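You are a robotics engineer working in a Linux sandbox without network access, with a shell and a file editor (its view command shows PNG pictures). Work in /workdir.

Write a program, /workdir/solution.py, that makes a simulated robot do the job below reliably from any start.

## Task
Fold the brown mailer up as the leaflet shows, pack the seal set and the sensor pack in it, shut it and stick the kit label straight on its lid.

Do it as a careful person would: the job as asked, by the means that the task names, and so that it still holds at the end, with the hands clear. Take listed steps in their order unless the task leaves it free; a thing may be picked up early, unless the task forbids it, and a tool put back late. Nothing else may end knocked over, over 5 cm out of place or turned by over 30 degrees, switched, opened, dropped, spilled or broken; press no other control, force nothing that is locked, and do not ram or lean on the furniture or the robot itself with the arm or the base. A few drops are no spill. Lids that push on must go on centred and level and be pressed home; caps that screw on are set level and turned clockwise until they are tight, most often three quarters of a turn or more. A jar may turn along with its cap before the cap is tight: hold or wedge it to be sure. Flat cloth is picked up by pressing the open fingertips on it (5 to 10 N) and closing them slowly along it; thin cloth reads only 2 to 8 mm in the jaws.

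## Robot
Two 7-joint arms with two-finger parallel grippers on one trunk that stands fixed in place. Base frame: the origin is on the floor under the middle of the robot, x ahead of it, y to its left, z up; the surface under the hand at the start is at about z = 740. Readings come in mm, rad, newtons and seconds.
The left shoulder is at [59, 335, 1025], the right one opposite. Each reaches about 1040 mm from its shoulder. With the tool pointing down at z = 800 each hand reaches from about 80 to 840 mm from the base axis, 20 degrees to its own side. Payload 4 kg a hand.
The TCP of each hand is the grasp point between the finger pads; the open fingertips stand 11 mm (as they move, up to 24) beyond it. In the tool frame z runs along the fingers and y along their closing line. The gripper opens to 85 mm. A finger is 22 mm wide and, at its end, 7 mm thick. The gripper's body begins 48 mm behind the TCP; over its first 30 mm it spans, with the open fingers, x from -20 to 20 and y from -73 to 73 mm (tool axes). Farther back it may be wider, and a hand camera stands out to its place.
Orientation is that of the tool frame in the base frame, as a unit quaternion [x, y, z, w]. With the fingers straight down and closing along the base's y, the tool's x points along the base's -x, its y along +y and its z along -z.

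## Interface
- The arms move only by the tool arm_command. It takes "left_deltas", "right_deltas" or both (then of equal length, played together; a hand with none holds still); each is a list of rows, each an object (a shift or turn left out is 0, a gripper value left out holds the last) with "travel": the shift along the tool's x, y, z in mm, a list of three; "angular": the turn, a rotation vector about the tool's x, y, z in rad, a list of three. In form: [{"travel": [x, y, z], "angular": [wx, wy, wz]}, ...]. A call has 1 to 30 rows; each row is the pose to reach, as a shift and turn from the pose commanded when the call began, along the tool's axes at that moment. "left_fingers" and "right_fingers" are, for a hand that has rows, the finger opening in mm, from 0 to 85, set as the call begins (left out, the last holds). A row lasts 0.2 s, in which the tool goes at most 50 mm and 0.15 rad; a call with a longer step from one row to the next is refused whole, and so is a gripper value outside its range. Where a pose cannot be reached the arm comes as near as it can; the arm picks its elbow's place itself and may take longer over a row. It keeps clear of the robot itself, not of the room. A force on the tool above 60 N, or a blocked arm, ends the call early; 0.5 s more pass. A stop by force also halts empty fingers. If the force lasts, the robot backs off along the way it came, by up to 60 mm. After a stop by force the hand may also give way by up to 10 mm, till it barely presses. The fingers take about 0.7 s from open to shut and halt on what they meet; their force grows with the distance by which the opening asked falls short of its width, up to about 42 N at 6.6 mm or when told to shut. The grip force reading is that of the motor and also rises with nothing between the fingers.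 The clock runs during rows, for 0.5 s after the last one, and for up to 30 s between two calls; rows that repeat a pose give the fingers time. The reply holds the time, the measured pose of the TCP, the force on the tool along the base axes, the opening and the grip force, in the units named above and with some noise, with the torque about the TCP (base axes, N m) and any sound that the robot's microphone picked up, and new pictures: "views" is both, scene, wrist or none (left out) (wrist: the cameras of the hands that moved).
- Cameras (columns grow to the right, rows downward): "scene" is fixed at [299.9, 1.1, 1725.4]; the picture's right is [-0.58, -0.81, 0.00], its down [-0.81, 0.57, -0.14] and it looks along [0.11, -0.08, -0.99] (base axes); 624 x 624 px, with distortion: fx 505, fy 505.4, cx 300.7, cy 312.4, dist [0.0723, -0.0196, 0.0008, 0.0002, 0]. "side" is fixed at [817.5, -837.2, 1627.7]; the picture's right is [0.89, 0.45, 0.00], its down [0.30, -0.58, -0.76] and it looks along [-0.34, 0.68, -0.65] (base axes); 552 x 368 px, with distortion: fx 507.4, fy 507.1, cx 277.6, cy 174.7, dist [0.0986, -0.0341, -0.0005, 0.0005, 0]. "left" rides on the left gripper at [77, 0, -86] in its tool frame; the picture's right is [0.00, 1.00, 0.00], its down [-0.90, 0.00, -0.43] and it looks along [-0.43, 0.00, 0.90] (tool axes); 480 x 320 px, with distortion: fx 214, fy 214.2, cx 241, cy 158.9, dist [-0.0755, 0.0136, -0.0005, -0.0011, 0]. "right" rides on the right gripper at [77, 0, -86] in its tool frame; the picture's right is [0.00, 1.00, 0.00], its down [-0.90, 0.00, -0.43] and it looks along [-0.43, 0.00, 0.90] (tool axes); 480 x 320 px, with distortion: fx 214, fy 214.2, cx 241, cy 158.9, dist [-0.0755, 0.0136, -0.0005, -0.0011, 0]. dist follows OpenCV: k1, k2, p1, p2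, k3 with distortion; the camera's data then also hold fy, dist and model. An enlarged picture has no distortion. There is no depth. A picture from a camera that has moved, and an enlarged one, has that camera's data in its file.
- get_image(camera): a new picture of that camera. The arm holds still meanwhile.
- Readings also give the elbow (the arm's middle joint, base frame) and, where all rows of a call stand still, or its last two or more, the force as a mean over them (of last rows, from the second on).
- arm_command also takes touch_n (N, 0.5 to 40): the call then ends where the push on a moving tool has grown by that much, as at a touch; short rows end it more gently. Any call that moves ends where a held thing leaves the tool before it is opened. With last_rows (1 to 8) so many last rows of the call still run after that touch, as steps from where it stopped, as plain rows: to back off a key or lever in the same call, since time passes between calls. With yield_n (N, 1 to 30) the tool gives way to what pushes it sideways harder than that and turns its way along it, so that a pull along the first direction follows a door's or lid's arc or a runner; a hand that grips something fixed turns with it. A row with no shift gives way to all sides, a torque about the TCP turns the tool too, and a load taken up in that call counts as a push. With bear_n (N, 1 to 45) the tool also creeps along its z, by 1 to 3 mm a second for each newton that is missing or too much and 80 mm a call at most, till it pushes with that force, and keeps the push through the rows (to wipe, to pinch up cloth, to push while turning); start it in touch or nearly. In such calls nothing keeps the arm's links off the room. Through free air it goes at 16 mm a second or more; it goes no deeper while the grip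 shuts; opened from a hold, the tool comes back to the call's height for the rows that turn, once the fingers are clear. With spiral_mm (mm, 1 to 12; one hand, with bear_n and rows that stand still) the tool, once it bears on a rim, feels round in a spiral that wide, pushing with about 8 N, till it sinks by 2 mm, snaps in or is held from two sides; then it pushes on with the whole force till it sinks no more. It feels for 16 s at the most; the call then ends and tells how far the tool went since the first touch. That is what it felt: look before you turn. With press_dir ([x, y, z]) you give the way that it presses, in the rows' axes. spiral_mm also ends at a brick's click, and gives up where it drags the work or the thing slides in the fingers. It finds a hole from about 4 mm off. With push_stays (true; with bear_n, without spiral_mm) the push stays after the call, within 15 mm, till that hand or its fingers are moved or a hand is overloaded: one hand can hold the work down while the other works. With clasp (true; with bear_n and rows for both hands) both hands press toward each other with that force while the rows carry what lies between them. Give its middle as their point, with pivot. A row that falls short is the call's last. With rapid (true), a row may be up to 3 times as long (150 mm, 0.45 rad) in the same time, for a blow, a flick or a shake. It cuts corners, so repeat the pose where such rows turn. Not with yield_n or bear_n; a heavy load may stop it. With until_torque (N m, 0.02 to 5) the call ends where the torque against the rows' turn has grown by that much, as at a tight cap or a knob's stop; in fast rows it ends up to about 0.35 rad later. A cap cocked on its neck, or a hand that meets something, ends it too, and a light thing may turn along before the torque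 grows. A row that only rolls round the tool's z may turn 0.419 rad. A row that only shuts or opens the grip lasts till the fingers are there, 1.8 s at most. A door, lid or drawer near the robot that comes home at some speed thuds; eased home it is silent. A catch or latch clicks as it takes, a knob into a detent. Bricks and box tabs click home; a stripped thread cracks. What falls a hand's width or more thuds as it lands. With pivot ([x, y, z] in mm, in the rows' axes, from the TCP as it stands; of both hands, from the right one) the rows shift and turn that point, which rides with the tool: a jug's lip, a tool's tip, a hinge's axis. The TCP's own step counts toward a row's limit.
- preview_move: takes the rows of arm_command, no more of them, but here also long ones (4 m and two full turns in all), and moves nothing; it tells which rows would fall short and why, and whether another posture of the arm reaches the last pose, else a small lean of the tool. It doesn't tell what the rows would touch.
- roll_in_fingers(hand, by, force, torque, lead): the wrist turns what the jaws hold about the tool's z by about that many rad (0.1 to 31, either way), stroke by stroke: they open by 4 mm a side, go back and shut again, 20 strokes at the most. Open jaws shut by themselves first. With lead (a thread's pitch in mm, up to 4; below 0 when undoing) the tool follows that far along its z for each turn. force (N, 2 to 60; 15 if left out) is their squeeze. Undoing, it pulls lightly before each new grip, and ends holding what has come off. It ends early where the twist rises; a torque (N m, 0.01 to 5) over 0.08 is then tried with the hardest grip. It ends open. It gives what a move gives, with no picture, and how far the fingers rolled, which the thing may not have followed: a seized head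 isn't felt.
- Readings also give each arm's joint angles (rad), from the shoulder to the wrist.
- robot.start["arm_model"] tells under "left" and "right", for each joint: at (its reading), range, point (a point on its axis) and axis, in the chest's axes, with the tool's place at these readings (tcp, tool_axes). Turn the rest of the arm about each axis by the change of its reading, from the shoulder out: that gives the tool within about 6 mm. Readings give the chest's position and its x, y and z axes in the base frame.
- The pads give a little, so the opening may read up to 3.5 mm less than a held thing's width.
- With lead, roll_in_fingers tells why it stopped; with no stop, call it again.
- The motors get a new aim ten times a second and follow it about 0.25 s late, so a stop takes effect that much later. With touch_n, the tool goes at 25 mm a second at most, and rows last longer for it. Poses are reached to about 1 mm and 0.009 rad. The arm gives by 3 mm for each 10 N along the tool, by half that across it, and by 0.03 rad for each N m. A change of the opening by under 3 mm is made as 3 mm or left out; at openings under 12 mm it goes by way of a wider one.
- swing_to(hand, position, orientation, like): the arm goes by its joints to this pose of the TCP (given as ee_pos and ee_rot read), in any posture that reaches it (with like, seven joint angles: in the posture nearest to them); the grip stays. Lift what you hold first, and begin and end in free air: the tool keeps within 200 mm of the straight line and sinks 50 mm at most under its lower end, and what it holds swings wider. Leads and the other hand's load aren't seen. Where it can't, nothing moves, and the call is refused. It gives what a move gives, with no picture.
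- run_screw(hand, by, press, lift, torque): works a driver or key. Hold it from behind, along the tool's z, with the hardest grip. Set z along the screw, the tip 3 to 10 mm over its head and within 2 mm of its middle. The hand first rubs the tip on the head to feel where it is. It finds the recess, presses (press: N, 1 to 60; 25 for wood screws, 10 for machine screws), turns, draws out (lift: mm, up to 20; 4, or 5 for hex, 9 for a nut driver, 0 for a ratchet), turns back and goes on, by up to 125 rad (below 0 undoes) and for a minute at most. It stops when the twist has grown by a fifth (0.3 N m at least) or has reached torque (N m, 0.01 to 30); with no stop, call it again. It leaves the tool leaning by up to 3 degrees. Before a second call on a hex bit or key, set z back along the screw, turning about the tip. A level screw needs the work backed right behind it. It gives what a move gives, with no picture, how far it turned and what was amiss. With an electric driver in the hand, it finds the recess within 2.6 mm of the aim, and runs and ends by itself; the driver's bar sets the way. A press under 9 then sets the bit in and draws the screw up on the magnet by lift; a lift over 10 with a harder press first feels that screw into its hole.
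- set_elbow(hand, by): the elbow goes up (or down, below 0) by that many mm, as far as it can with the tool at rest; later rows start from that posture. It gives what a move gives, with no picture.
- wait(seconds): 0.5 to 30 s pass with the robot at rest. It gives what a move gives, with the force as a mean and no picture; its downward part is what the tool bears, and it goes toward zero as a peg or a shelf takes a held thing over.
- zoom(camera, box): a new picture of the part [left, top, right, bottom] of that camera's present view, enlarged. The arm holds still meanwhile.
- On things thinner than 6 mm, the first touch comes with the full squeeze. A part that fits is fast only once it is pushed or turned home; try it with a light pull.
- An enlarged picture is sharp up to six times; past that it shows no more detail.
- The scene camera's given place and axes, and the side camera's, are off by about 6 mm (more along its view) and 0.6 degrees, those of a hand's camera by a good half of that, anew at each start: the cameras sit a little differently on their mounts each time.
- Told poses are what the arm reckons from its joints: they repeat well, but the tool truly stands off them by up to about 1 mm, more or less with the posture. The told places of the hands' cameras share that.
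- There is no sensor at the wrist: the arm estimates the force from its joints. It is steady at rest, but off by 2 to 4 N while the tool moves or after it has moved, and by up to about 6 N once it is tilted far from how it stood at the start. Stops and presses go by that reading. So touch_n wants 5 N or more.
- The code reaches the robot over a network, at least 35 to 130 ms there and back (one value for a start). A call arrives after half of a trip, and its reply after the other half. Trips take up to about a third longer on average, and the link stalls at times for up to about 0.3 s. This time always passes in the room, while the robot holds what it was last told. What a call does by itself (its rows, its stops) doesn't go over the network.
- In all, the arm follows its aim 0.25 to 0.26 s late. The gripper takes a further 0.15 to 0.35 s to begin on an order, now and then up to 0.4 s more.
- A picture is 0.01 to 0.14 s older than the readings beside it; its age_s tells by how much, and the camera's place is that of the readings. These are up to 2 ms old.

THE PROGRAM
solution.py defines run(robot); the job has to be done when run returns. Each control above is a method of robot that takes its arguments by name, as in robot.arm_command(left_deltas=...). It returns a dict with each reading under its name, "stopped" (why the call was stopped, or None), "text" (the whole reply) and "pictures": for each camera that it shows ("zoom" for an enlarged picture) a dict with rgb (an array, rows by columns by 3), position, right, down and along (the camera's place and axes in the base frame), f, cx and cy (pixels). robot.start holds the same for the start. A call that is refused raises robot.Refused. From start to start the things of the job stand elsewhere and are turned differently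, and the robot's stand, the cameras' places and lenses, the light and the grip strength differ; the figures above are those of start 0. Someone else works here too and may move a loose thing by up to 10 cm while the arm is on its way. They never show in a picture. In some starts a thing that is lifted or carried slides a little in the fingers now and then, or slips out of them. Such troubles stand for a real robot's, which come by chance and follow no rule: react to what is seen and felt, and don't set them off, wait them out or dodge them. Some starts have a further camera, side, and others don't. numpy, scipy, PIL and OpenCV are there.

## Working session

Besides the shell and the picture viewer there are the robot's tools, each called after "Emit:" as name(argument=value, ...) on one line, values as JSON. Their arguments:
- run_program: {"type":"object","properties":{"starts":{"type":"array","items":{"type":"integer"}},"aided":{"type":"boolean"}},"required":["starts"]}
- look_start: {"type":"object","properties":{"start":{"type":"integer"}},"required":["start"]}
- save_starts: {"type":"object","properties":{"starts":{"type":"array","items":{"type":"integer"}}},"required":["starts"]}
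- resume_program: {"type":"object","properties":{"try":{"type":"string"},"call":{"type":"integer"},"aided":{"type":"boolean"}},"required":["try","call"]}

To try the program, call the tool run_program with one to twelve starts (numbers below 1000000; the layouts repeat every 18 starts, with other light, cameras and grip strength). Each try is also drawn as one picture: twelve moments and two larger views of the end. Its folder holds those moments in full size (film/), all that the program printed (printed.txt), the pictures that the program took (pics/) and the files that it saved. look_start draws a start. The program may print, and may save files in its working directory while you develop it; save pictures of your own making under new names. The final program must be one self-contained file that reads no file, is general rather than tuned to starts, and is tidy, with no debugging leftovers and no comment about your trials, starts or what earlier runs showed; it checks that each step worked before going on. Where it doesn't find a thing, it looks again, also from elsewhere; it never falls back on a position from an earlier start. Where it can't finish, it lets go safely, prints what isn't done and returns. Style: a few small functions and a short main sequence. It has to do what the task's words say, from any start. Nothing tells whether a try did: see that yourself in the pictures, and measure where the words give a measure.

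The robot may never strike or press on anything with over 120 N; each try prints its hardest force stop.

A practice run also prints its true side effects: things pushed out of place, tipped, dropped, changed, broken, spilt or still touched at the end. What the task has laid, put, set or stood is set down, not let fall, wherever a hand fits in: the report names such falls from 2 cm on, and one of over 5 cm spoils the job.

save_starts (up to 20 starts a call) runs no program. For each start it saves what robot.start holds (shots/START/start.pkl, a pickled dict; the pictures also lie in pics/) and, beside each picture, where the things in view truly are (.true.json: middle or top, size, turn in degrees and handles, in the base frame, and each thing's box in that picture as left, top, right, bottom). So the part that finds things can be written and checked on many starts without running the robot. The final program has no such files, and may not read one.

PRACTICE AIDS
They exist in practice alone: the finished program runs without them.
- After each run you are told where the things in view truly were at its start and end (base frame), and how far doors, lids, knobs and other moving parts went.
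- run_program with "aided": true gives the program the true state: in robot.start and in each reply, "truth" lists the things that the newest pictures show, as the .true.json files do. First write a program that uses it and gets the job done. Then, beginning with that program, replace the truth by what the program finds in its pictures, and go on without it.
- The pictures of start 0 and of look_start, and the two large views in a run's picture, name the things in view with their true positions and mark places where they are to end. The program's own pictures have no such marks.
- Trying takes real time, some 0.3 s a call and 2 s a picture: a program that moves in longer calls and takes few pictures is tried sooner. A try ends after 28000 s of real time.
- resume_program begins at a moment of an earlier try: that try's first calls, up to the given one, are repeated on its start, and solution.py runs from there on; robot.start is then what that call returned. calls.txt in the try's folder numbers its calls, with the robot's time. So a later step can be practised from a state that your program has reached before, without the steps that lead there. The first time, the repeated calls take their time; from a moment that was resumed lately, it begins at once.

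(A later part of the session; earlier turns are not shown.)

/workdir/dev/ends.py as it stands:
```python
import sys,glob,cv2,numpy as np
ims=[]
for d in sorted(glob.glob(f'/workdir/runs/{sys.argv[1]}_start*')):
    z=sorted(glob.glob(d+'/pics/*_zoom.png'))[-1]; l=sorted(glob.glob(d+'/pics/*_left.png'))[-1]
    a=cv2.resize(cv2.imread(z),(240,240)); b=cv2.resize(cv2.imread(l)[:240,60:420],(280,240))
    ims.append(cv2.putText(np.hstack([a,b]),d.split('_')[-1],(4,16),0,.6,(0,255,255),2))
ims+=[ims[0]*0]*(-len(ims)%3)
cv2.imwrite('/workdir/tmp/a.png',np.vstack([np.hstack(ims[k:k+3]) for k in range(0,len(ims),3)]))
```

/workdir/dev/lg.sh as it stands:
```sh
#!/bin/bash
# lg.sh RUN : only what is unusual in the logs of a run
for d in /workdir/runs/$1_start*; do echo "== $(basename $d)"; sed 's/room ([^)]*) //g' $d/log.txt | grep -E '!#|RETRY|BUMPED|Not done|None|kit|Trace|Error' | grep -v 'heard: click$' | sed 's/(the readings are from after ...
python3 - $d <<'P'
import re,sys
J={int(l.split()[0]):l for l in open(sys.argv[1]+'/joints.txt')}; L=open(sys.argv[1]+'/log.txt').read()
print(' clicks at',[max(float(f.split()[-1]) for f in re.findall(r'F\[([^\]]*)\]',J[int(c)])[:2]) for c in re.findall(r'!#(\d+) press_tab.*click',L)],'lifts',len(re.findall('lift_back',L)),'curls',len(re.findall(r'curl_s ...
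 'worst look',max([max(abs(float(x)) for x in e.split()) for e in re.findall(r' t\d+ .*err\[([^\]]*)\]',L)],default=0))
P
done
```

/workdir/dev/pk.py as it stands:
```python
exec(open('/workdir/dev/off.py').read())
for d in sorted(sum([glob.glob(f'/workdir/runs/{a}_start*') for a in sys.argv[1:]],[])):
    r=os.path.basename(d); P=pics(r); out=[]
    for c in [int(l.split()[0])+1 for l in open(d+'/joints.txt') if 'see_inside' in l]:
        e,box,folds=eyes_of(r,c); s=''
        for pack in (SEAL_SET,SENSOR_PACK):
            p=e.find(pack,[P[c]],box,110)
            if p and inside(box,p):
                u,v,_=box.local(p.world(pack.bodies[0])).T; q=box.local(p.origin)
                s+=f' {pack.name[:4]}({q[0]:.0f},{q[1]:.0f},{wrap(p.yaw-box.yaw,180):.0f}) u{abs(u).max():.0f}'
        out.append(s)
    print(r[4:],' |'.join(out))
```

Emit:
run_program(starts=[112,114,118,119,120,121,122,123])

```text
start 112: the program ran to its end; ended at 857 s after 465 calls; force stops 0; side effects: none; picture: runs/089_start112/film.png
truly, at the start (base frame, mm): brown mailer middle [421.0, 29.0, 741.0], turned -108.0 degrees; seal set middle [475.0, 371.0, 748.0], turned 19.0 degrees; brown mailer inside top [425.0, 27.0, 743.0], turned -108.0 degrees; sensor pack middle [625.0, 271.0, 748.0], turned 149.0 degrees; kit label middle [569.0, -244.0, 815.0], turned -120.0 degrees; brown mailer left inner wall middle [477.0, 199.0, 741.0], turned to -0.0 degrees (shut 90.0, open 0.0); brown mailer left wall top middle [468.0, 170.0, 741.0], turned to -0.0 degrees (shut 90.0, open 0.0); brown mailer left outer wall middle [458.0, 140.0, 741.0], turned to -0.0 degrees (shut 90.0, open 0.0); brown mailer left front ear middle [380.0, 155.0, 741.0], turned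 to -0.0 degrees (shut 90.0, open 0.0); brown mailer left back ear middle [529.0, 106.0, 741.0], turned to 0.0 degrees (shut 90.0, open 0.0); brown mailer right back ear middle [462.0, -98.0, 741.0], turned to 0.0 degrees (shut 90.0, open 0.0); brown mailer right outer wall middle [385.0, -83.0, 741.0], turned to -0.0 degrees (shut 90.0, open 0.0); brown mailer back wall middle [497.0, 3.0, 741.0], turned to -0.0 degrees (shut 90.0, open 0.0); brown mailer right wall top middle [375.0, -113.0, 741.0], turned to -0.0 degrees (shut 90.0, open 0.0); brown mailer right lid wing middle [541.0, -114.0, 741.0], turned to 0.0 degrees (shut 90.0, open 0.0); brown mailer right inner wall middle [365.0, -142.0, 741.0], turned to -0.0 degrees (shut 90.0, open 0.0)
truly, at the end (base frame, mm): brown mailer middle [417.0, 93.0, 741.0], turned -88.0 degrees; seal set middle [417.0, 64.0, 751.0], turned 3.0 degrees; brown mailer inside top [421.0, 93.0, 743.0], turned -88.0 degrees; sensor pack middle [414.0, 133.0, 751.0], turned -179.0 degrees; kit label middle [421.0, 73.0, 798.0], turned -88.0 degrees; brown mailer left wall top middle [414.0, 178.0, 799.0], turned to 80.3 degrees (shut 90.0, open 0.0); brown mailer right wall top middle [420.0, 8.0, 799.0], turned to 81.6 degrees (shut 90.0, open 0.0); brown mailer left outer wall middle [414.0, 181.0, 770.0], turned to 89.6 degrees (shut 90.0, open 0.0); brown mailer right outer wall middle [421.0, 4.0, 770.0], turned to 89.6 degrees (shut 90.0, open 0.0); brown mailer left inner wall middle [414.0, 174.0, 772.0], turned to 98.9 degrees (shut 90.0, open 0.0); brown mailer right inner wall middle [420.0, 11.0, 772.0], turned to 97.6 degrees (shut 90.0, open 0.0); brown mailer right front ear middle [391.0, 7.0, 769.0], turned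 to 89.4 degrees (shut 90.0, open 0.0); brown mailer left front ear middle [385.0, 177.0, 769.0], turned to 89.4 degrees (shut 90.0, open 0.0); brown mailer left back ear middle [442.0, 179.0, 768.0], turned to 89.5 degrees (shut 90.0, open 0.0); brown mailer right back ear middle [449.0, 9.0, 768.0], turned to 89.5 degrees (shut 90.0, open 0.0); brown mailer left lid wing middle [415.0, 165.0, 776.0], turned to 103.0 degrees (shut 90.0, open 0.0)
truly, parts that move: brown mailer left inner wall turns from 90 (shut) to 0 (open) degrees: -0 at the start, -0 to 104.1 on the way, 98.9 at the end; brown mailer left wall top turns from 90 (shut) to 0 (open) degrees: -0 at the start, -0.4 to 98.4 on the way, 80.3 at the end; brown mailer left outer wall turns from 90 (shut) to 0 (open) degrees: -0 at the start, -3.5 to 90.4 on the way, 89.6 at the end; brown mailer left front ear turns from 90 (shut) to 0 (open) degrees: -0 at the start, -47.2 to 167.9 on the way, 89.4 at the end; brown mailer left back ear turns from 90 (shut) to 0 (open) degrees: 0 at the start, -40.3 to 172 on the way, 89.5 at the end; brown mailer right back ear turns from 90 (shut) to 0 (open) degrees: 0 at the start, -40.3 to 165.2 on the way, 89.5 at the end; brown mailer right outer wall turns from 90 (shut) to 0 (open) degrees: -0 at the start, -1.1 to 90.4 on the way, 89.6 at the end; brown mailer back wall turns from 90 (shut) to 0 (open) degrees: -0 at the start, -1.2 to 154.1 on the way, 91.2 at the end
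 #465 see_on_lid:1245 kit  (421,73,-88) err

start 114: the program ran to its end; ended at 991 s after 563 calls; force stops 0; side effects: none; picture: runs/089_start114/film.png
truly, at the start (base frame, mm): brown mailer middle [549.0, 11.0, 741.0], turned 105.0 degrees; seal set middle [328.0, 288.0, 748.0], turned -137.0 degrees; brown mailer inside top [545.0, 10.0, 743.0], turned 105.0 degrees; sensor pack middle [527.0, 354.0, 748.0], turned 108.0 degrees; kit label middle [507.0, -370.0, 815.0], turned -59.0 degrees; brown mailer right inner wall middle [504.0, 186.0, 741.0], turned to -0.0 degrees (shut 90.0, open 0.0); brown mailer right wall top middle [512.0, 156.0, 741.0], turned to -0.0 degrees (shut 90.0, open 0.0); brown mailer right front ear middle [598.0, 135.0, 741.0], turned to -0.0 degrees (shut 90.0, open 0.0); brown mailer right outer wall middle [520.0, 125.0, 741.0], turned to -0.0 degrees (shut 90.0, open 0.0); brown mailer left lid wing middle [420.0, -123.0, 741.0], turned to 0.0 degrees (shut 90.0, open 0.0); brown mailer left back ear middle [500.0, -112.0, 741.0], turned to 0.0 degrees (shut 90.0, open 0.0); brown mailer lid middle [396.0, -28.0, 741.0], turned to -0.0 degrees (shut 90.0, open 0.0); brown mailer back wall middle [472.0, -9.0, 741.0], turned to -0.0 degrees (shut 90.0, open 0.0); brown mailer left outer wall middle [578.0, -102.0, 741.0], turned to -0.0 degrees (shut 90.0, open 0.0); brown mailer tuck flap middle [323.0, -47.0, 741.0], turned to -0.0 degrees (shut 90.0, open 0.0); brown mailer left wall top middle [586.0, -133.0, 741.0], turned to -0.0 degrees (shut 90.0, open 0.0)
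truly, at the end (base frame, mm): brown mailer middle [417.0, 90.0, 741.0], turned -87.0 degrees; seal set middle [422.0, 61.0, 751.0], turned -178.0 degrees; sensor pack middle [422.0, 132.0, 751.0], turned 2.0 degrees; kit label middle [416.0, 69.0, 798.0], turned -91.0 degrees; brown mailer left wall top middle [412.0, 175.0, 799.0], turned to 80.9 degrees (shut 90.0, open 0.0); brown mailer right wall top middle [422.0, 5.0, 799.0], turned to 80.5 degrees (shut 90.0, open 0.0); brown mailer left outer wall middle [412.0, 178.0, 770.0], turned to 89.6 degrees (shut 90.0, open 0.0); brown mailer right outer wall middle [422.0, 2.0, 770.0], turned to 89.6 degrees (shut 90.0, open 0.0); brown mailer left inner wall middle [412.0, 171.0, 772.0], turned to 98.3 degrees (shut 90.0, open 0.0); brown mailer right inner wall middle [422.0, 9.0, 772.0], turned to 98.7 degrees (shut 90.0, open 0.0); brown mailer right front ear middle [393.0, 3.0, 769.0], turned to 89.4 degrees (shut 90.0, open 0.0); brown mailer left back ear middle [441.0, 177.0, 768.0], turned to 89.5 degrees (shut 90.0, open 0.0); brown mailer left front ear middle [383.0, 173.0, 769.0], turned to 89.4 degrees (shut 90.0, open 0.0); brown mailer left lid wing middle [414.0, 162.0, 776.0], turned to 103.1 degrees (shut 90.0, open 0.0); brown mailer right lid wing middle [422.0, 18.0, 776.0], turned to 102.8 degrees (shut 90.0, open 0.0); label dispenser middle [580.0, -326.0, 797.0], turned -59.0 degrees
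truly, parts that move: brown mailer right inner wall turns from 90 (shut) to 0 (open) degrees: -0 at the start, -0 to 130.2 on the way, 98.7 at the end; brown mailer right wall top turns from 90 (shut) to 0 (open) degrees: -0 at the start, -2.5 to 85.3 on the way, 80.5 at the end; brown mailer right front ear turns from 90 (shut) to 0 (open) degrees: -0 at the start, -62.3 to 171.1 on the way, 89.4 at the end; brown mailer right outer wall turns from 90 (shut) to 0 (open) degrees: -0 at the start, -1.2 to 90.5 on the way, 89.6 at the end; brown mailer left lid wing turns from 90 (shut) to 0 (open) degrees: 0 at the start, 0 to 172 on the way, 103.1 at the end; brown mailer left back ear turns from 90 (shut) to 0 (open) degrees: 0 at the start, -43.2 to 172 on the way, 89.5 at the end; brown mailer lid turns from 90 (shut) to 0 (open) degrees: -0 at the start, -4.3 to 91.5 on the way, 91.5 at the end; brown mailer back wall turns from 90 (shut) to 0 (open) degrees: -0 at the start, -1.3 to 155.1 on the way, 91.2 at the end
 #563 see_on_lid:1245 kit  (418,69,-91) err

start 118: the program ran to its end; ended at 883 s after 465 calls; force stops 0; side effects: none; picture: runs/089_start118/film.png
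truly, at the start (base frame, mm): brown mailer middle [414.0, -71.0, 741.0], turned -108.0 degrees; seal set middle [517.0, 258.0, 748.0], turned -35.0 degrees; brown mailer inside top [418.0, -72.0, 743.0], turned -108.0 degrees; sensor pack middle [589.0, 106.0, 748.0], turned -73.0 degrees; kit label middle [459.0, -290.0, 815.0], turned -112.0 degrees; brown mailer left inner wall middle [471.0, 100.0, 741.0], turned to -0.0 degrees (shut 90.0, open 0.0); label dispenser middle [538.0, -322.0, 797.0], turned -112.0 degrees; brown mailer left wall top middle [461.0, 70.0, 741.0], turned to -0.0 degrees (shut 90.0, open 0.0); brown mailer right lid wing middle [534.0, -214.0, 741.0], turned to 0.0 degrees (shut 90.0, open 0.0); brown mailer right back ear middle [455.0, -197.0, 741.0], turned to 0.0 degrees (shut 90.0, open 0.0); brown mailer left outer wall middle [451.0, 40.0, 741.0], turned to -0.0 degrees (shut 90.0, open 0.0); brown mailer left back ear middle [523.0, 6.0, 741.0], turned to 0.0 degrees (shut 90.0, open 0.0); brown mailer right wall top middle [367.0, -212.0, 741.0], turned to -0.0 degrees (shut 90.0, open 0.0); brown mailer right outer wall middle [377.0, -182.0, 741.0], turned to -0.0 degrees (shut 90.0, open 0.0); brown mailer right inner wall middle [358.0, -241.0, 741.0], turned to -0.0 degrees (shut 90.0, open 0.0); brown mailer left front ear middle [374.0, 56.0, 741.0], turned to -0.0 degrees (shut 90.0, open 0.0)
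truly, at the end (base frame, mm): brown mailer middle [415.0, 89.0, 741.0], turned -88.0 degrees; seal set middle [420.0, 61.0, 751.0], turned 2.0 degrees; brown mailer inside top [419.0, 89.0, 743.0], turned -88.0 degrees; sensor pack middle [420.0, 128.0, 751.0], turned -180.0 degrees; kit label middle [416.0, 69.0, 798.0], turned -88.0 degrees; brown mailer right wall top middle [417.0, 4.0, 798.0], turned to 90.8 degrees (shut 90.0, open 0.0); brown mailer left wall top middle [413.0, 174.0, 799.0], turned to 84.7 degrees (shut 90.0, open 0.0); label dispenser middle [538.0, -322.0, 797.0], turned -112.0 degrees; brown mailer right outer wall middle [417.0, 0.0, 770.0], turned to 89.5 degrees (shut 90.0, open 0.0); brown mailer left outer wall middle [412.0, 177.0, 770.0], turned to 89.5 degrees (shut 90.0, open 0.0); brown mailer right inner wall middle [417.0, 7.0, 771.0], turned to 88.4 degrees (shut 90.0, open 0.0); brown mailer left inner wall middle [413.0, 170.0, 771.0], turned to 94.5 degrees (shut 90.0, open 0.0); brown mailer right front ear middle [388.0, 3.0, 769.0], turned to 89.4 degrees (shut 90.0, open 0.0); brown mailer right back ear middle [446.0, 5.0, 768.0], turned to 89.4 degrees (shut 90.0, open 0.0); brown mailer left front ear middle [383.0, 173.0, 769.0], turned to 89.4 degrees (shut 90.0, open 0.0); brown mailer left back ear middle [441.0, 175.0, 768.0], turned to 89.5 degrees (shut 90.0, open 0.0)
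truly, parts that move: brown mailer left inner wall turns from 90 (shut) to 0 (open) degrees: -0 at the start, -0 to 140.6 on the way, 94.5 at the end; brown mailer left wall top turns from 90 (shut) to 0 (open) degrees: -0 at the start, -2.1 to 87.4 on the way, 84.7 at the end; brown mailer right lid wing turns from 90 (shut) to 0 (open) degrees: 0 at the start, 0 to 172 on the way, 102.8 at the end; brown mailer right back ear turns from 90 (shut) to 0 (open) degrees: 0 at the start, -47.2 to 170.1 on the way, 89.4 at the end; brown mailer left outer wall turns from 90 (shut) to 0 (open) degrees: -0 at the start, -3.4 to 90.6 on the way, 89.5 at the end; brown mailer left back ear turns from 90 (shut) to 0 (open) degrees: 0 at the start, -47.3 to 171.6 on the way, 89.5 at the end; brown mailer right wall top turns from 90 (shut) to 0 (open) degrees: -0 at the start, -2.5 to 94.5 on the way, 90.8 at the end; brown mailer right outer wall turns from 90 (shut) to 0 (open) degrees: -0 at the start, -1.3 to 90.5 on the way, 89.5 at the end
 #465 see_on_lid:1245 kit  (417,68,-88) err

start 119: the program ran to its end; ended at 821 s after 452 calls; force stops 0; side effects: none; picture: runs/089_start119/film.png
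truly, at the start (base frame, mm): brown mailer middle [386.0, 19.0, 741.0], turned -60.0 degrees; seal set middle [483.0, 280.0, 748.0], turned -77.0 degrees; brown mailer inside top [390.0, 21.0, 743.0], turned -60.0 degrees; sensor pack middle [389.0, 262.0, 748.0], turned -52.0 degrees; kit label middle [615.0, -271.0, 815.0], turned -104.0 degrees; brown mailer right inner wall middle [477.0, -136.0, 741.0], turned to -0.0 degrees (shut 90.0, open 0.0); brown mailer right back ear middle [508.0, -34.0, 741.0], turned to 0.0 degrees (shut 90.0, open 0.0); brown mailer right wall top middle [462.0, -109.0, 741.0], turned to -0.0 degrees (shut 90.0, open 0.0); brown mailer right outer wall middle [446.0, -82.0, 741.0], turned to -0.0 degrees (shut 90.0, open 0.0); brown mailer right lid wing middle [573.0, 15.0, 741.0], turned to 0.0 degrees (shut 90.0, open 0.0); brown mailer right front ear middle [373.0, -113.0, 741.0], turned to -0.0 degrees (shut 90.0, open 0.0); brown mailer back wall middle [456.0, 60.0, 741.0], turned to -0.0 degrees (shut 90.0, open 0.0); brown mailer lid middle [523.0, 99.0, 741.0], turned to -0.0 degrees (shut 90.0, open 0.0); brown mailer left lid wing middle [474.0, 184.0, 741.0], turned to 0.0 degrees (shut 90.0, open 0.0); label dispenser middle [697.0, -291.0, 797.0], turned -104.0 degrees; brown mailer left back ear middle [400.0, 152.0, 741.0], turned to 0.0 degrees (shut 90.0, open 0.0)
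truly, at the end (base frame, mm): brown mailer middle [424.0, 90.0, 741.0], turned -86.0 degrees; seal set middle [433.0, 61.0, 751.0], turned -176.0 degrees; brown mailer inside top [428.0, 90.0, 743.0], turned -86.0 degrees; sensor pack middle [431.0, 132.0, 751.0], turned 4.0 degrees; kit label middle [427.0, 70.0, 798.0], turned -85.0 degrees; brown mailer left wall top middle [418.0, 175.0, 799.0], turned to 84.4 degrees (shut 90.0, open 0.0); brown mailer right wall top middle [430.0, 5.0, 799.0], turned to 80.3 degrees (shut 90.0, open 0.0); brown mailer left outer wall middle [418.0, 178.0, 770.0], turned to 89.5 degrees (shut 90.0, open 0.0); brown mailer right outer wall middle [430.0, 2.0, 770.0], turned to 89.6 degrees (shut 90.0, open 0.0); brown mailer left inner wall middle [418.0, 171.0, 771.0], turned to 94.9 degrees (shut 90.0, open 0.0); brown mailer right inner wall middle [430.0, 9.0, 772.0], turned to 98.9 degrees (shut 90.0, open 0.0); brown mailer left front ear middle [389.0, 173.0, 769.0], turned to 89.4 degrees (shut 90.0, open 0.0); brown mailer left back ear middle [447.0, 177.0, 768.0], turned to 89.5 degrees (shut 90.0, open 0.0); brown mailer right front ear middle [401.0, 3.0, 769.0], turned to 89.4 degrees (shut 90.0, open 0.0); brown mailer right back ear middle [459.0, 7.0, 768.0], turned to 89.5 degrees (shut 90.0, open 0.0); brown mailer left lid wing middle [420.0, 162.0, 776.0], turned to 103.1 degrees (shut 90.0, open 0.0)
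truly, parts that move: brown mailer right inner wall turns from 90 (shut) to 0 (open) degrees: -0 at the start, -0 to 130.1 on the way, 98.9 at the end; brown mailer right back ear turns from 90 (shut) to 0 (open) degrees: 0 at the start, -42.9 to 170.9 on the way, 89.5 at the end; brown mailer right wall top turns from 90 (shut) to 0 (open) degrees: -0 at the start, -2.8 to 84.7 on the way, 80.3 at the end; brown mailer right outer wall turns from 90 (shut) to 0 (open) degrees: -0 at the start, -1.3 to 90.5 on the way, 89.6 at the end; brown mailer right lid wing turns from 90 (shut) to 0 (open) degrees: 0 at the start, 0 to 172 on the way, 102.7 at the end; brown mailer right front ear turns from 90 (shut) to 0 (open) degrees: -0 at the start, -49.4 to 170.9 on the way, 89.4 at the end; brown mailer back wall turns from 90 (shut) to 0 (open) degrees: -0 at the start, -1.3 to 155.1 on the way, 91.1 at the end; brown mailer lid turns from 90 (shut) to 0 (open) degrees: -0 at the start, -4.1 to 91.5 on the way, 91.5 at the end
 #452 see_on_lid:1245 kit  (427,70,-85) err

start 120: the program ran to its end; ended at 859 s after 456 calls; force stops 0; side effects: none; picture: runs/089_start120/film.png
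truly, at the start (base frame, mm): brown mailer middle [366.0, -30.0, 741.0], turned -100.0 degrees; seal set middle [544.0, 318.0, 748.0], turned 38.0 degrees; brown mailer inside top [370.0, -30.0, 743.0], turned -100.0 degrees; sensor pack middle [576.0, 161.0, 748.0], turned 102.0 degrees; kit label middle [505.0, -324.0, 815.0], turned -120.0 degrees; brown mailer left inner wall middle [397.0, 148.0, 741.0], turned to -0.0 degrees (shut 90.0, open 0.0); brown mailer left wall top middle [391.0, 117.0, 741.0], turned to -0.0 degrees (shut 90.0, open 0.0); brown mailer right back ear middle [425.0, -149.0, 741.0], turned to 0.0 degrees (shut 90.0, open 0.0); brown mailer left back ear middle [462.0, 63.0, 741.0], turned to 0.0 degrees (shut 90.0, open 0.0); brown mailer left outer wall middle [386.0, 86.0, 741.0], turned to -0.0 degrees (shut 90.0, open 0.0); brown mailer right wall top middle [341.0, -176.0, 741.0], turned to -0.0 degrees (shut 90.0, open 0.0); brown mailer right inner wall middle [335.0, -207.0, 741.0], turned to -0.0 degrees (shut 90.0, open 0.0); brown mailer right outer wall middle [346.0, -145.0, 741.0], turned to -0.0 degrees (shut 90.0, open 0.0); brown mailer right lid wing middle [506.0, -153.0, 741.0], turned to 0.0 degrees (shut 90.0, open 0.0); brown mailer left lid wing middle [539.0, 40.0, 741.0], turned to 0.0 degrees (shut 90.0, open 0.0); brown mailer left front ear middle [307.0, 89.0, 741.0], turned to -0.0 degrees (shut 90.0, open 0.0)
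truly, at the end (base frame, mm): brown mailer middle [418.0, 88.0, 741.0], turned -89.0 degrees; brown mailer inside top [422.0, 89.0, 743.0], turned -89.0 degrees; sensor pack middle [415.0, 128.0, 751.0], turned 0.0 degrees; kit label middle [418.0, 67.0, 798.0], turned -88.0 degrees; brown mailer right wall top middle [420.0, 3.0, 799.0], turned to 81.4 degrees (shut 90.0, open 0.0); brown mailer left wall top middle [415.0, 174.0, 799.0], turned to 82.3 degrees (shut 90.0, open 0.0); brown mailer right outer wall middle [420.0, 0.0, 770.0], turned to 89.6 degrees (shut 90.0, open 0.0); brown mailer left outer wall middle [415.0, 177.0, 770.0], turned to 89.6 degrees (shut 90.0, open 0.0); brown mailer right inner wall middle [420.0, 7.0, 772.0], turned to 97.8 degrees (shut 90.0, open 0.0); brown mailer right front ear middle [390.0, 3.0, 769.0], turned to 89.4 degrees (shut 90.0, open 0.0); brown mailer left inner wall middle [415.0, 170.0, 772.0], turned to 96.9 degrees (shut 90.0, open 0.0); brown mailer right back ear middle [448.0, 4.0, 768.0], turned to 89.5 degrees (shut 90.0, open 0.0); brown mailer left front ear middle [386.0, 173.0, 769.0], turned to 89.4 degrees (shut 90.0, open 0.0); brown mailer left back ear middle [444.0, 174.0, 768.0], turned to 89.5 degrees (shut 90.0, open 0.0); brown mailer right lid wing middle [420.0, 16.0, 776.0], turned to 102.8 degrees (shut 90.0, open 0.0); brown mailer left lid wing middle [417.0, 161.0, 776.0], turned to 103.1 degrees (shut 90.0, open 0.0)
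truly, parts that move: brown mailer left inner wall turns from 90 (shut) to 0 (open) degrees: -0 at the start, -0 to 107.6 on the way, 96.9 at the end; brown mailer left wall top turns from 90 (shut) to 0 (open) degrees: -0 at the start, -0.4 to 98.9 on the way, 82.3 at the end; brown mailer right back ear turns from 90 (shut) to 0 (open) degrees: 0 at the start, -43.6 to 169.7 on the way, 89.5 at the end; brown mailer left back ear turns from 90 (shut) to 0 (open) degrees: 0 at the start, -43.6 to 170.8 on the way, 89.5 at the end; brown mailer left outer wall turns from 90 (shut) to 0 (open) degrees: -0 at the start, -3.5 to 90.4 on the way, 89.6 at the end; brown mailer right wall top turns from 90 (shut) to 0 (open) degrees: -0 at the start, -2.1 to 84.7 on the way, 81.4 at the end; brown mailer right inner wall turns from 90 (shut) to 0 (open) degrees: -0 at the start, -0 to 130.4 on the way, 97.8 at the end; brown mailer right outer wall turns from 90 (shut) to 0 (open) degrees: -0 at the start, -1.2 to 90.5 on the way, 89.6 at the end
 #456 see_on_lid:1245 kit  (419,67,-87) err

start 121: the program ran to its end; ended at 839 s after 449 calls; force stops 0; side effects: none; picture: runs/089_start121/film.png
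truly, at the start (base frame, mm): brown mailer middle [456.0, 98.0, 741.0], turned -106.0 degrees; seal set middle [349.0, 332.0, 748.0], turned -130.0 degrees; brown mailer inside top [460.0, 97.0, 743.0], turned -106.0 degrees; sensor pack middle [536.0, 360.0, 748.0], turned 51.0 degrees; kit label middle [417.0, -305.0, 815.0], turned -76.0 degrees; brown mailer right inner wall middle [407.0, -75.0, 741.0], turned to -0.0 degrees (shut 90.0, open 0.0); brown mailer right wall top middle [416.0, -46.0, 741.0], turned to -0.0 degrees (shut 90.0, open 0.0); brown mailer right outer wall middle [424.0, -15.0, 741.0], turned to -0.0 degrees (shut 90.0, open 0.0); brown mailer right back ear middle [503.0, -27.0, 741.0], turned to 0.0 degrees (shut 90.0, open 0.0); brown mailer left inner wall middle [505.0, 271.0, 741.0], turned to -0.0 degrees (shut 90.0, open 0.0); brown mailer left wall top middle [497.0, 241.0, 741.0], turned to -0.0 degrees (shut 90.0, open 0.0); brown mailer right lid wing middle [582.0, -39.0, 741.0], turned to 0.0 degrees (shut 90.0, open 0.0); label dispenser middle [499.0, -284.0, 797.0], turned -76.0 degrees; brown mailer right front ear middle [351.0, 16.0, 741.0], turned to -0.0 degrees (shut 90.0, open 0.0); brown mailer left outer wall middle [488.0, 210.0, 741.0], turned to -0.0 degrees (shut 90.0, open 0.0); brown mailer back wall middle [533.0, 76.0, 741.0], turned to -0.0 degrees (shut 90.0, open 0.0)
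truly, at the end (base frame, mm): brown mailer middle [413.0, 91.0, 741.0], turned -89.0 degrees; seal set middle [413.0, 62.0, 751.0], turned -179.0 degrees; brown mailer inside top [417.0, 91.0, 743.0], turned -89.0 degrees; sensor pack middle [413.0, 133.0, 751.0], turned 0.0 degrees; kit label middle [413.0, 69.0, 798.0], turned -88.0 degrees; label dispenser middle [499.0, -284.0, 797.0], turned -76.0 degrees; brown mailer left wall top middle [411.0, 176.0, 799.0], turned to 81.9 degrees (shut 90.0, open 0.0); brown mailer right wall top middle [414.0, 6.0, 799.0], turned to 75.5 degrees (shut 90.0, open 0.0); brown mailer left outer wall middle [411.0, 179.0, 770.0], turned to 89.6 degrees (shut 90.0, open 0.0); brown mailer right outer wall middle [414.0, 2.0, 770.0], turned to 89.7 degrees (shut 90.0, open 0.0); brown mailer left inner wall middle [411.0, 172.0, 772.0], turned to 97.3 degrees (shut 90.0, open 0.0); brown mailer right inner wall middle [414.0, 9.0, 773.0], turned to 103.6 degrees (shut 90.0, open 0.0); brown mailer left front ear middle [382.0, 175.0, 769.0], turned to 89.4 degrees (shut 90.0, open 0.0); brown mailer left back ear middle [439.0, 176.0, 768.0], turned to 89.5 degrees (shut 90.0, open 0.0); brown mailer right front ear middle [385.0, 5.0, 769.0], turned to 89.5 degrees (shut 90.0, open 0.0); brown mailer right back ear middle [443.0, 6.0, 768.0], turned to 89.5 degrees (shut 90.0, open 0.0)
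truly, parts that move: brown mailer right inner wall turns from 90 (shut) to 0 (open) degrees: -0 at the start, -0 to 130.5 on the way, 103.6 at the end; brown mailer right wall top turns from 90 (shut) to 0 (open) degrees: -0 at the start, -2.4 to 80 on the way, 75.5 at the end; brown mailer right outer wall turns from 90 (shut) to 0 (open) degrees: -0 at the start, -1.3 to 90.5 on the way, 89.7 at the end; brown mailer right back ear turns from 90 (shut) to 0 (open) degrees: 0 at the start, -41.1 to 172 on the way, 89.5 at the end; brown mailer left inner wall turns from 90 (shut) to 0 (open) degrees: -0 at the start, -0 to 101.7 on the way, 97.3 at the end; brown mailer left wall top turns from 90 (shut) to 0 (open) degrees: -0 at the start, -0.4 to 90.1 on the way, 81.9 at the end; brown mailer right lid wing turns from 90 (shut) to 0 (open) degrees: 0 at the start, 0 to 172 on the way, 102.9 at the end; brown mailer right front ear turns from 90 (shut) to 0 (open) degrees: -0 at the start, -55.1 to 167.8 on the way, 89.5 at the end
 #449 see_on_lid:1245 kit  (414,69,-89) err

start 122: the program ran to its end; ended at 869 s after 464 calls; force stops 0; side effects: none; picture: runs/089_start122/film.png
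truly, at the start (base frame, mm): brown mailer middle [376.0, 1.0, 741.0], turned -119.0 degrees; seal set middle [381.0, 303.0, 748.0], turned -138.0 degrees; brown mailer inside top [379.0, -1.0, 743.0], turned -119.0 degrees; sensor pack middle [610.0, 104.0, 748.0], turned -146.0 degrees; kit label middle [499.0, -379.0, 815.0], turned -72.0 degrees; brown mailer left inner wall middle [463.0, 158.0, 741.0], turned to -0.0 degrees (shut 90.0, open 0.0); brown mailer right lid wing middle [468.0, -161.0, 741.0], turned to 0.0 degrees (shut 90.0, open 0.0); brown mailer left wall top middle [448.0, 131.0, 741.0], turned to -0.0 degrees (shut 90.0, open 0.0); brown mailer left outer wall middle [432.0, 103.0, 741.0], turned to -0.0 degrees (shut 90.0, open 0.0); brown mailer tuck flap middle [580.0, -112.0, 741.0], turned to -0.0 degrees (shut 90.0, open 0.0); brown mailer lid middle [515.0, -76.0, 741.0], turned to -0.0 degrees (shut 90.0, open 0.0); brown mailer left back ear middle [497.0, 57.0, 741.0], turned to 0.0 degrees (shut 90.0, open 0.0); label dispenser middle [580.0, -353.0, 797.0], turned -72.0 degrees; brown mailer right back ear middle [393.0, -131.0, 741.0], turned to 0.0 degrees (shut 90.0, open 0.0); brown mailer left front ear middle [359.0, 133.0, 741.0], turned to -0.0 degrees (shut 90.0, open 0.0); brown mailer back wall middle [446.0, -38.0, 741.0], turned to -0.0 degrees (shut 90.0, open 0.0)
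truly, at the end (base frame, mm): brown mailer middle [416.0, 93.0, 741.0], turned -88.0 degrees; seal set middle [418.0, 65.0, 751.0], turned -177.0 degrees; brown mailer inside top [420.0, 93.0, 743.0], turned -88.0 degrees; sensor pack middle [415.0, 133.0, 751.0], turned -179.0 degrees; kit label middle [420.0, 72.0, 798.0], turned -88.0 degrees; brown mailer left wall top middle [414.0, 178.0, 799.0], turned to 82.3 degrees (shut 90.0, open 0.0); brown mailer right wall top middle [419.0, 8.0, 798.0], turned to 90.7 degrees (shut 90.0, open 0.0); brown mailer left outer wall middle [414.0, 182.0, 770.0], turned to 89.6 degrees (shut 90.0, open 0.0); brown mailer right outer wall middle [419.0, 5.0, 770.0], turned to 89.5 degrees (shut 90.0, open 0.0); brown mailer left inner wall middle [414.0, 174.0, 772.0], turned to 96.9 degrees (shut 90.0, open 0.0); brown mailer right inner wall middle [418.0, 12.0, 771.0], turned to 88.6 degrees (shut 90.0, open 0.0); brown mailer left front ear middle [385.0, 177.0, 769.0], turned to 89.4 degrees (shut 90.0, open 0.0); brown mailer right front ear middle [389.0, 7.0, 769.0], turned to 89.4 degrees (shut 90.0, open 0.0); brown mailer left back ear middle [442.0, 179.0, 768.0], turned to 89.5 degrees (shut 90.0, open 0.0); brown mailer left lid wing middle [415.0, 165.0, 776.0], turned to 103.1 degrees (shut 90.0, open 0.0); brown mailer right lid wing middle [419.0, 21.0, 776.0], turned to 102.7 degrees (shut 90.0, open 0.0)
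truly, parts that move: brown mailer left inner wall turns from 90 (shut) to 0 (open) degrees: -0 at the start, -0 to 108.6 on the way, 96.9 at the end; brown mailer right lid wing turns from 90 (shut) to 0 (open) degrees: 0 at the start, 0 to 172 on the way, 102.7 at the end; brown mailer left wall top turns from 90 (shut) to 0 (open) degrees: -0 at the start, -0.4 to 98.6 on the way, 82.3 at the end; brown mailer left outer wall turns from 90 (shut) to 0 (open) degrees: -0 at the start, -3.9 to 90.1 on the way, 89.6 at the end; brown mailer tuck flap turns from 90 (shut) to 0 (open) degrees: -0 at the start, -0 to 116 on the way, 88 at the end; brown mailer lid turns from 90 (shut) to 0 (open) degrees: -0 at the start, -3.6 to 91.5 on the way, 91.5 at the end; brown mailer left back ear turns from 90 (shut) to 0 (open) degrees: 0 at the start, -42.4 to 168.8 on the way, 89.5 at the end; brown mailer right back ear turns from 90 (shut) to 0 (open) degrees: 0 at the start, -42.4 to 166.5 on the way, 89.4 at the end
 #464 see_on_lid:1245 kit  (419,71,-87) err

start 123: the program ran to its end; ended at 866 s after 447 calls; force stops 0; side effects: none; picture: runs/089_start123/film.png
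truly, at the start (base frame, mm): brown mailer middle [472.0, -23.0, 741.0], turned -107.0 degrees; seal set middle [434.0, 320.0, 748.0], turned -65.0 degrees; brown mailer inside top [476.0, -24.0, 743.0], turned -107.0 degrees; sensor pack middle [668.0, 178.0, 748.0], turned 58.0 degrees; kit label middle [580.0, -322.0, 815.0], turned -102.0 degrees; brown mailer left inner wall middle [524.0, 150.0, 741.0], turned to -0.0 degrees (shut 90.0, open 0.0); brown mailer left wall top middle [515.0, 120.0, 741.0], turned to -0.0 degrees (shut 90.0, open 0.0); brown mailer left outer wall middle [506.0, 89.0, 741.0], turned to -0.0 degrees (shut 90.0, open 0.0); brown mailer left front ear middle [428.0, 103.0, 741.0], turned to -0.0 degrees (shut 90.0, open 0.0); brown mailer right outer wall middle [439.0, -135.0, 741.0], turned to -0.0 degrees (shut 90.0, open 0.0); brown mailer right wall top middle [430.0, -165.0, 741.0], turned to -0.0 degrees (shut 90.0, open 0.0); brown mailer right inner wall middle [421.0, -195.0, 741.0], turned to -0.0 degrees (shut 90.0, open 0.0); brown mailer right back ear middle [517.0, -148.0, 741.0], turned to 0.0 degrees (shut 90.0, open 0.0); brown mailer right front ear middle [367.0, -103.0, 741.0], turned to -0.0 degrees (shut 90.0, open 0.0); brown mailer left back ear middle [578.0, 58.0, 741.0], turned to 0.0 degrees (shut 90.0, open 0.0); brown mailer back wall middle [549.0, -46.0, 741.0], turned to -0.0 degrees (shut 90.0, open 0.0)
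truly, at the end (base frame, mm): brown mailer middle [417.0, 92.0, 741.0], turned -88.0 degrees; seal set middle [420.0, 62.0, 751.0], turned -177.0 degrees; brown mailer inside top [421.0, 92.0, 743.0], turned -88.0 degrees; sensor pack middle [425.0, 131.0, 751.0], turned 1.0 degrees; kit label middle [420.0, 72.0, 798.0], turned -88.0 degrees; brown mailer left wall top middle [414.0, 177.0, 799.0], turned to 78.4 degrees (shut 90.0, open 0.0); brown mailer right wall top middle [420.0, 7.0, 799.0], turned to 81.6 degrees (shut 90.0, open 0.0); brown mailer left outer wall middle [414.0, 180.0, 770.0], turned to 89.6 degrees (shut 90.0, open 0.0); brown mailer right outer wall middle [420.0, 3.0, 770.0], turned to 89.6 degrees (shut 90.0, open 0.0); brown mailer left inner wall middle [414.0, 173.0, 772.0], turned to 100.8 degrees (shut 90.0, open 0.0); brown mailer left front ear middle [384.0, 176.0, 769.0], turned to 89.5 degrees (shut 90.0, open 0.0); brown mailer left back ear middle [442.0, 178.0, 768.0], turned to 89.5 degrees (shut 90.0, open 0.0); brown mailer right inner wall middle [419.0, 11.0, 772.0], turned to 97.6 degrees (shut 90.0, open 0.0); brown mailer right front ear middle [390.0, 6.0, 769.0], turned to 89.4 degrees (shut 90.0, open 0.0); brown mailer right back ear middle [448.0, 8.0, 768.0], turned to 89.5 degrees (shut 90.0, open 0.0); brown mailer left lid wing middle [415.0, 164.0, 776.0], turned to 103.2 degrees (shut 90.0, open 0.0)
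truly, parts that move: brown mailer left inner wall turns from 90 (shut) to 0 (open) degrees: -0 at the start, -0 to 137.1 on the way, 100.8 at the end; brown mailer left wall top turns from 90 (shut) to 0 (open) degrees: -0 at the start, -0.4 to 80.5 on the way, 78.4 at the end; brown mailer left outer wall turns from 90 (shut) to 0 (open) degrees: -0 at the start, -3.4 to 90.6 on the way, 89.6 at the end; brown mailer left front ear turns from 90 (shut) to 0 (open) degrees: -0 at the start, -65.2 to 165.2 on the way, 89.5 at the end; brown mailer right outer wall turns from 90 (shut) to 0 (open) degrees: -0 at the start, -1.2 to 90.5 on the way, 89.6 at the end; brown mailer right wall top turns from 90 (shut) to 0 (open) degrees: -0 at the start, -0.8 to 83.9 on the way, 81.6 at the end; brown mailer right inner wall turns from 90 (shut) to 0 (open) degrees: -0 at the start, -0 to 121 on the way, 97.6 at the end; brown mailer right back ear turns from 90 (shut) to 0 (open) degrees: 0 at the start, -42.8 to 171.4 on the way, 89.5 at the end
 #447 see_on_lid:1245 kit  (421,71,-88) err
```

```bash
cd /workdir/dev; ./lg.sh 089 | grep -v 'kit\|aside\|heard: click'; python3 pk.py 089; python3 ends.py 089; grep -h 'see_on_lid.*kit  (' ../runs/089_start114/log.txt; cp -r p p_run089
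```

```text
== 089_start112
 clicks at [37.0, 3.0] lifts 2 curls 2 worst look 0
== 089_start114
 #381 see_inside:1020 sens None err
   RETRY #383 pack the sensor pack
 #404 see_inside:1020 sens None err
   RETRY #406 pack the sensor pack
 #427 see_inside:1020 sens None err
   RETRY #429 pack the sensor pack
 clicks at [48.0, 6.0] lifts 2 curls 2 worst look 0
== 089_start118
 clicks at [2.0, 1.0] lifts 2 curls 2 worst look 0
== 089_start119
 clicks at [50.0, 11.0] lifts 2 curls 2 worst look 0
== 089_start120
 clicks at [51.0, 3.0] lifts 2 curls 2 worst look 0
== 089_start121
 clicks at [54.0, 2.0] lifts 2 curls 2 worst look 0
== 089_start122
 clicks at [7.0, 8.0] lifts 2 curls 2 worst look 0
== 089_start123
 clicks at [51.0, 39.0] lifts 2 curls 2 worst look 0
start112  seal(28,2,1) u54 | seal(28,2,1) u54 sens(-36,-1,-1) u57
start114  seal(28,2,1) u53 | seal(28,2,0) u53 | seal(28,2,1) u54 | seal(28,2,0) u53 | seal(28,2,1) u54 sens(-35,5,0) u55
start118  seal(28,4,1) u54 | seal(28,4,1) u54 sens(-35,2,-2) u57
start119  seal(28,3,1) u54 | seal(30,3,1) u55 sens(-35,2,-1) u56
start120  seal(28,2,1) u54 | seal(30,3,1) u56 sens(-34,1,0) u54
start121  seal(27,1,0) u52 | seal(27,3,0) u52 sens(-38,4,0) u59
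start122  seal(27,2,1) u52 | seal(28,2,1) u53 sens(-36,0,-1) u56
start123  seal(29,2,1) u54 | seal(30,2,1) u55 sens(-35,3,-0) u55
 #529 see_on_lid:1245 kit  (421,73,-88) err
 #532 see_on_lid:1245 kit  (418,73,-89) err
 #547 see_on_lid:1245 kit  (418,69,-91) err
 #563 see_on_lid:1245 kit  (418,69,-91) err
```

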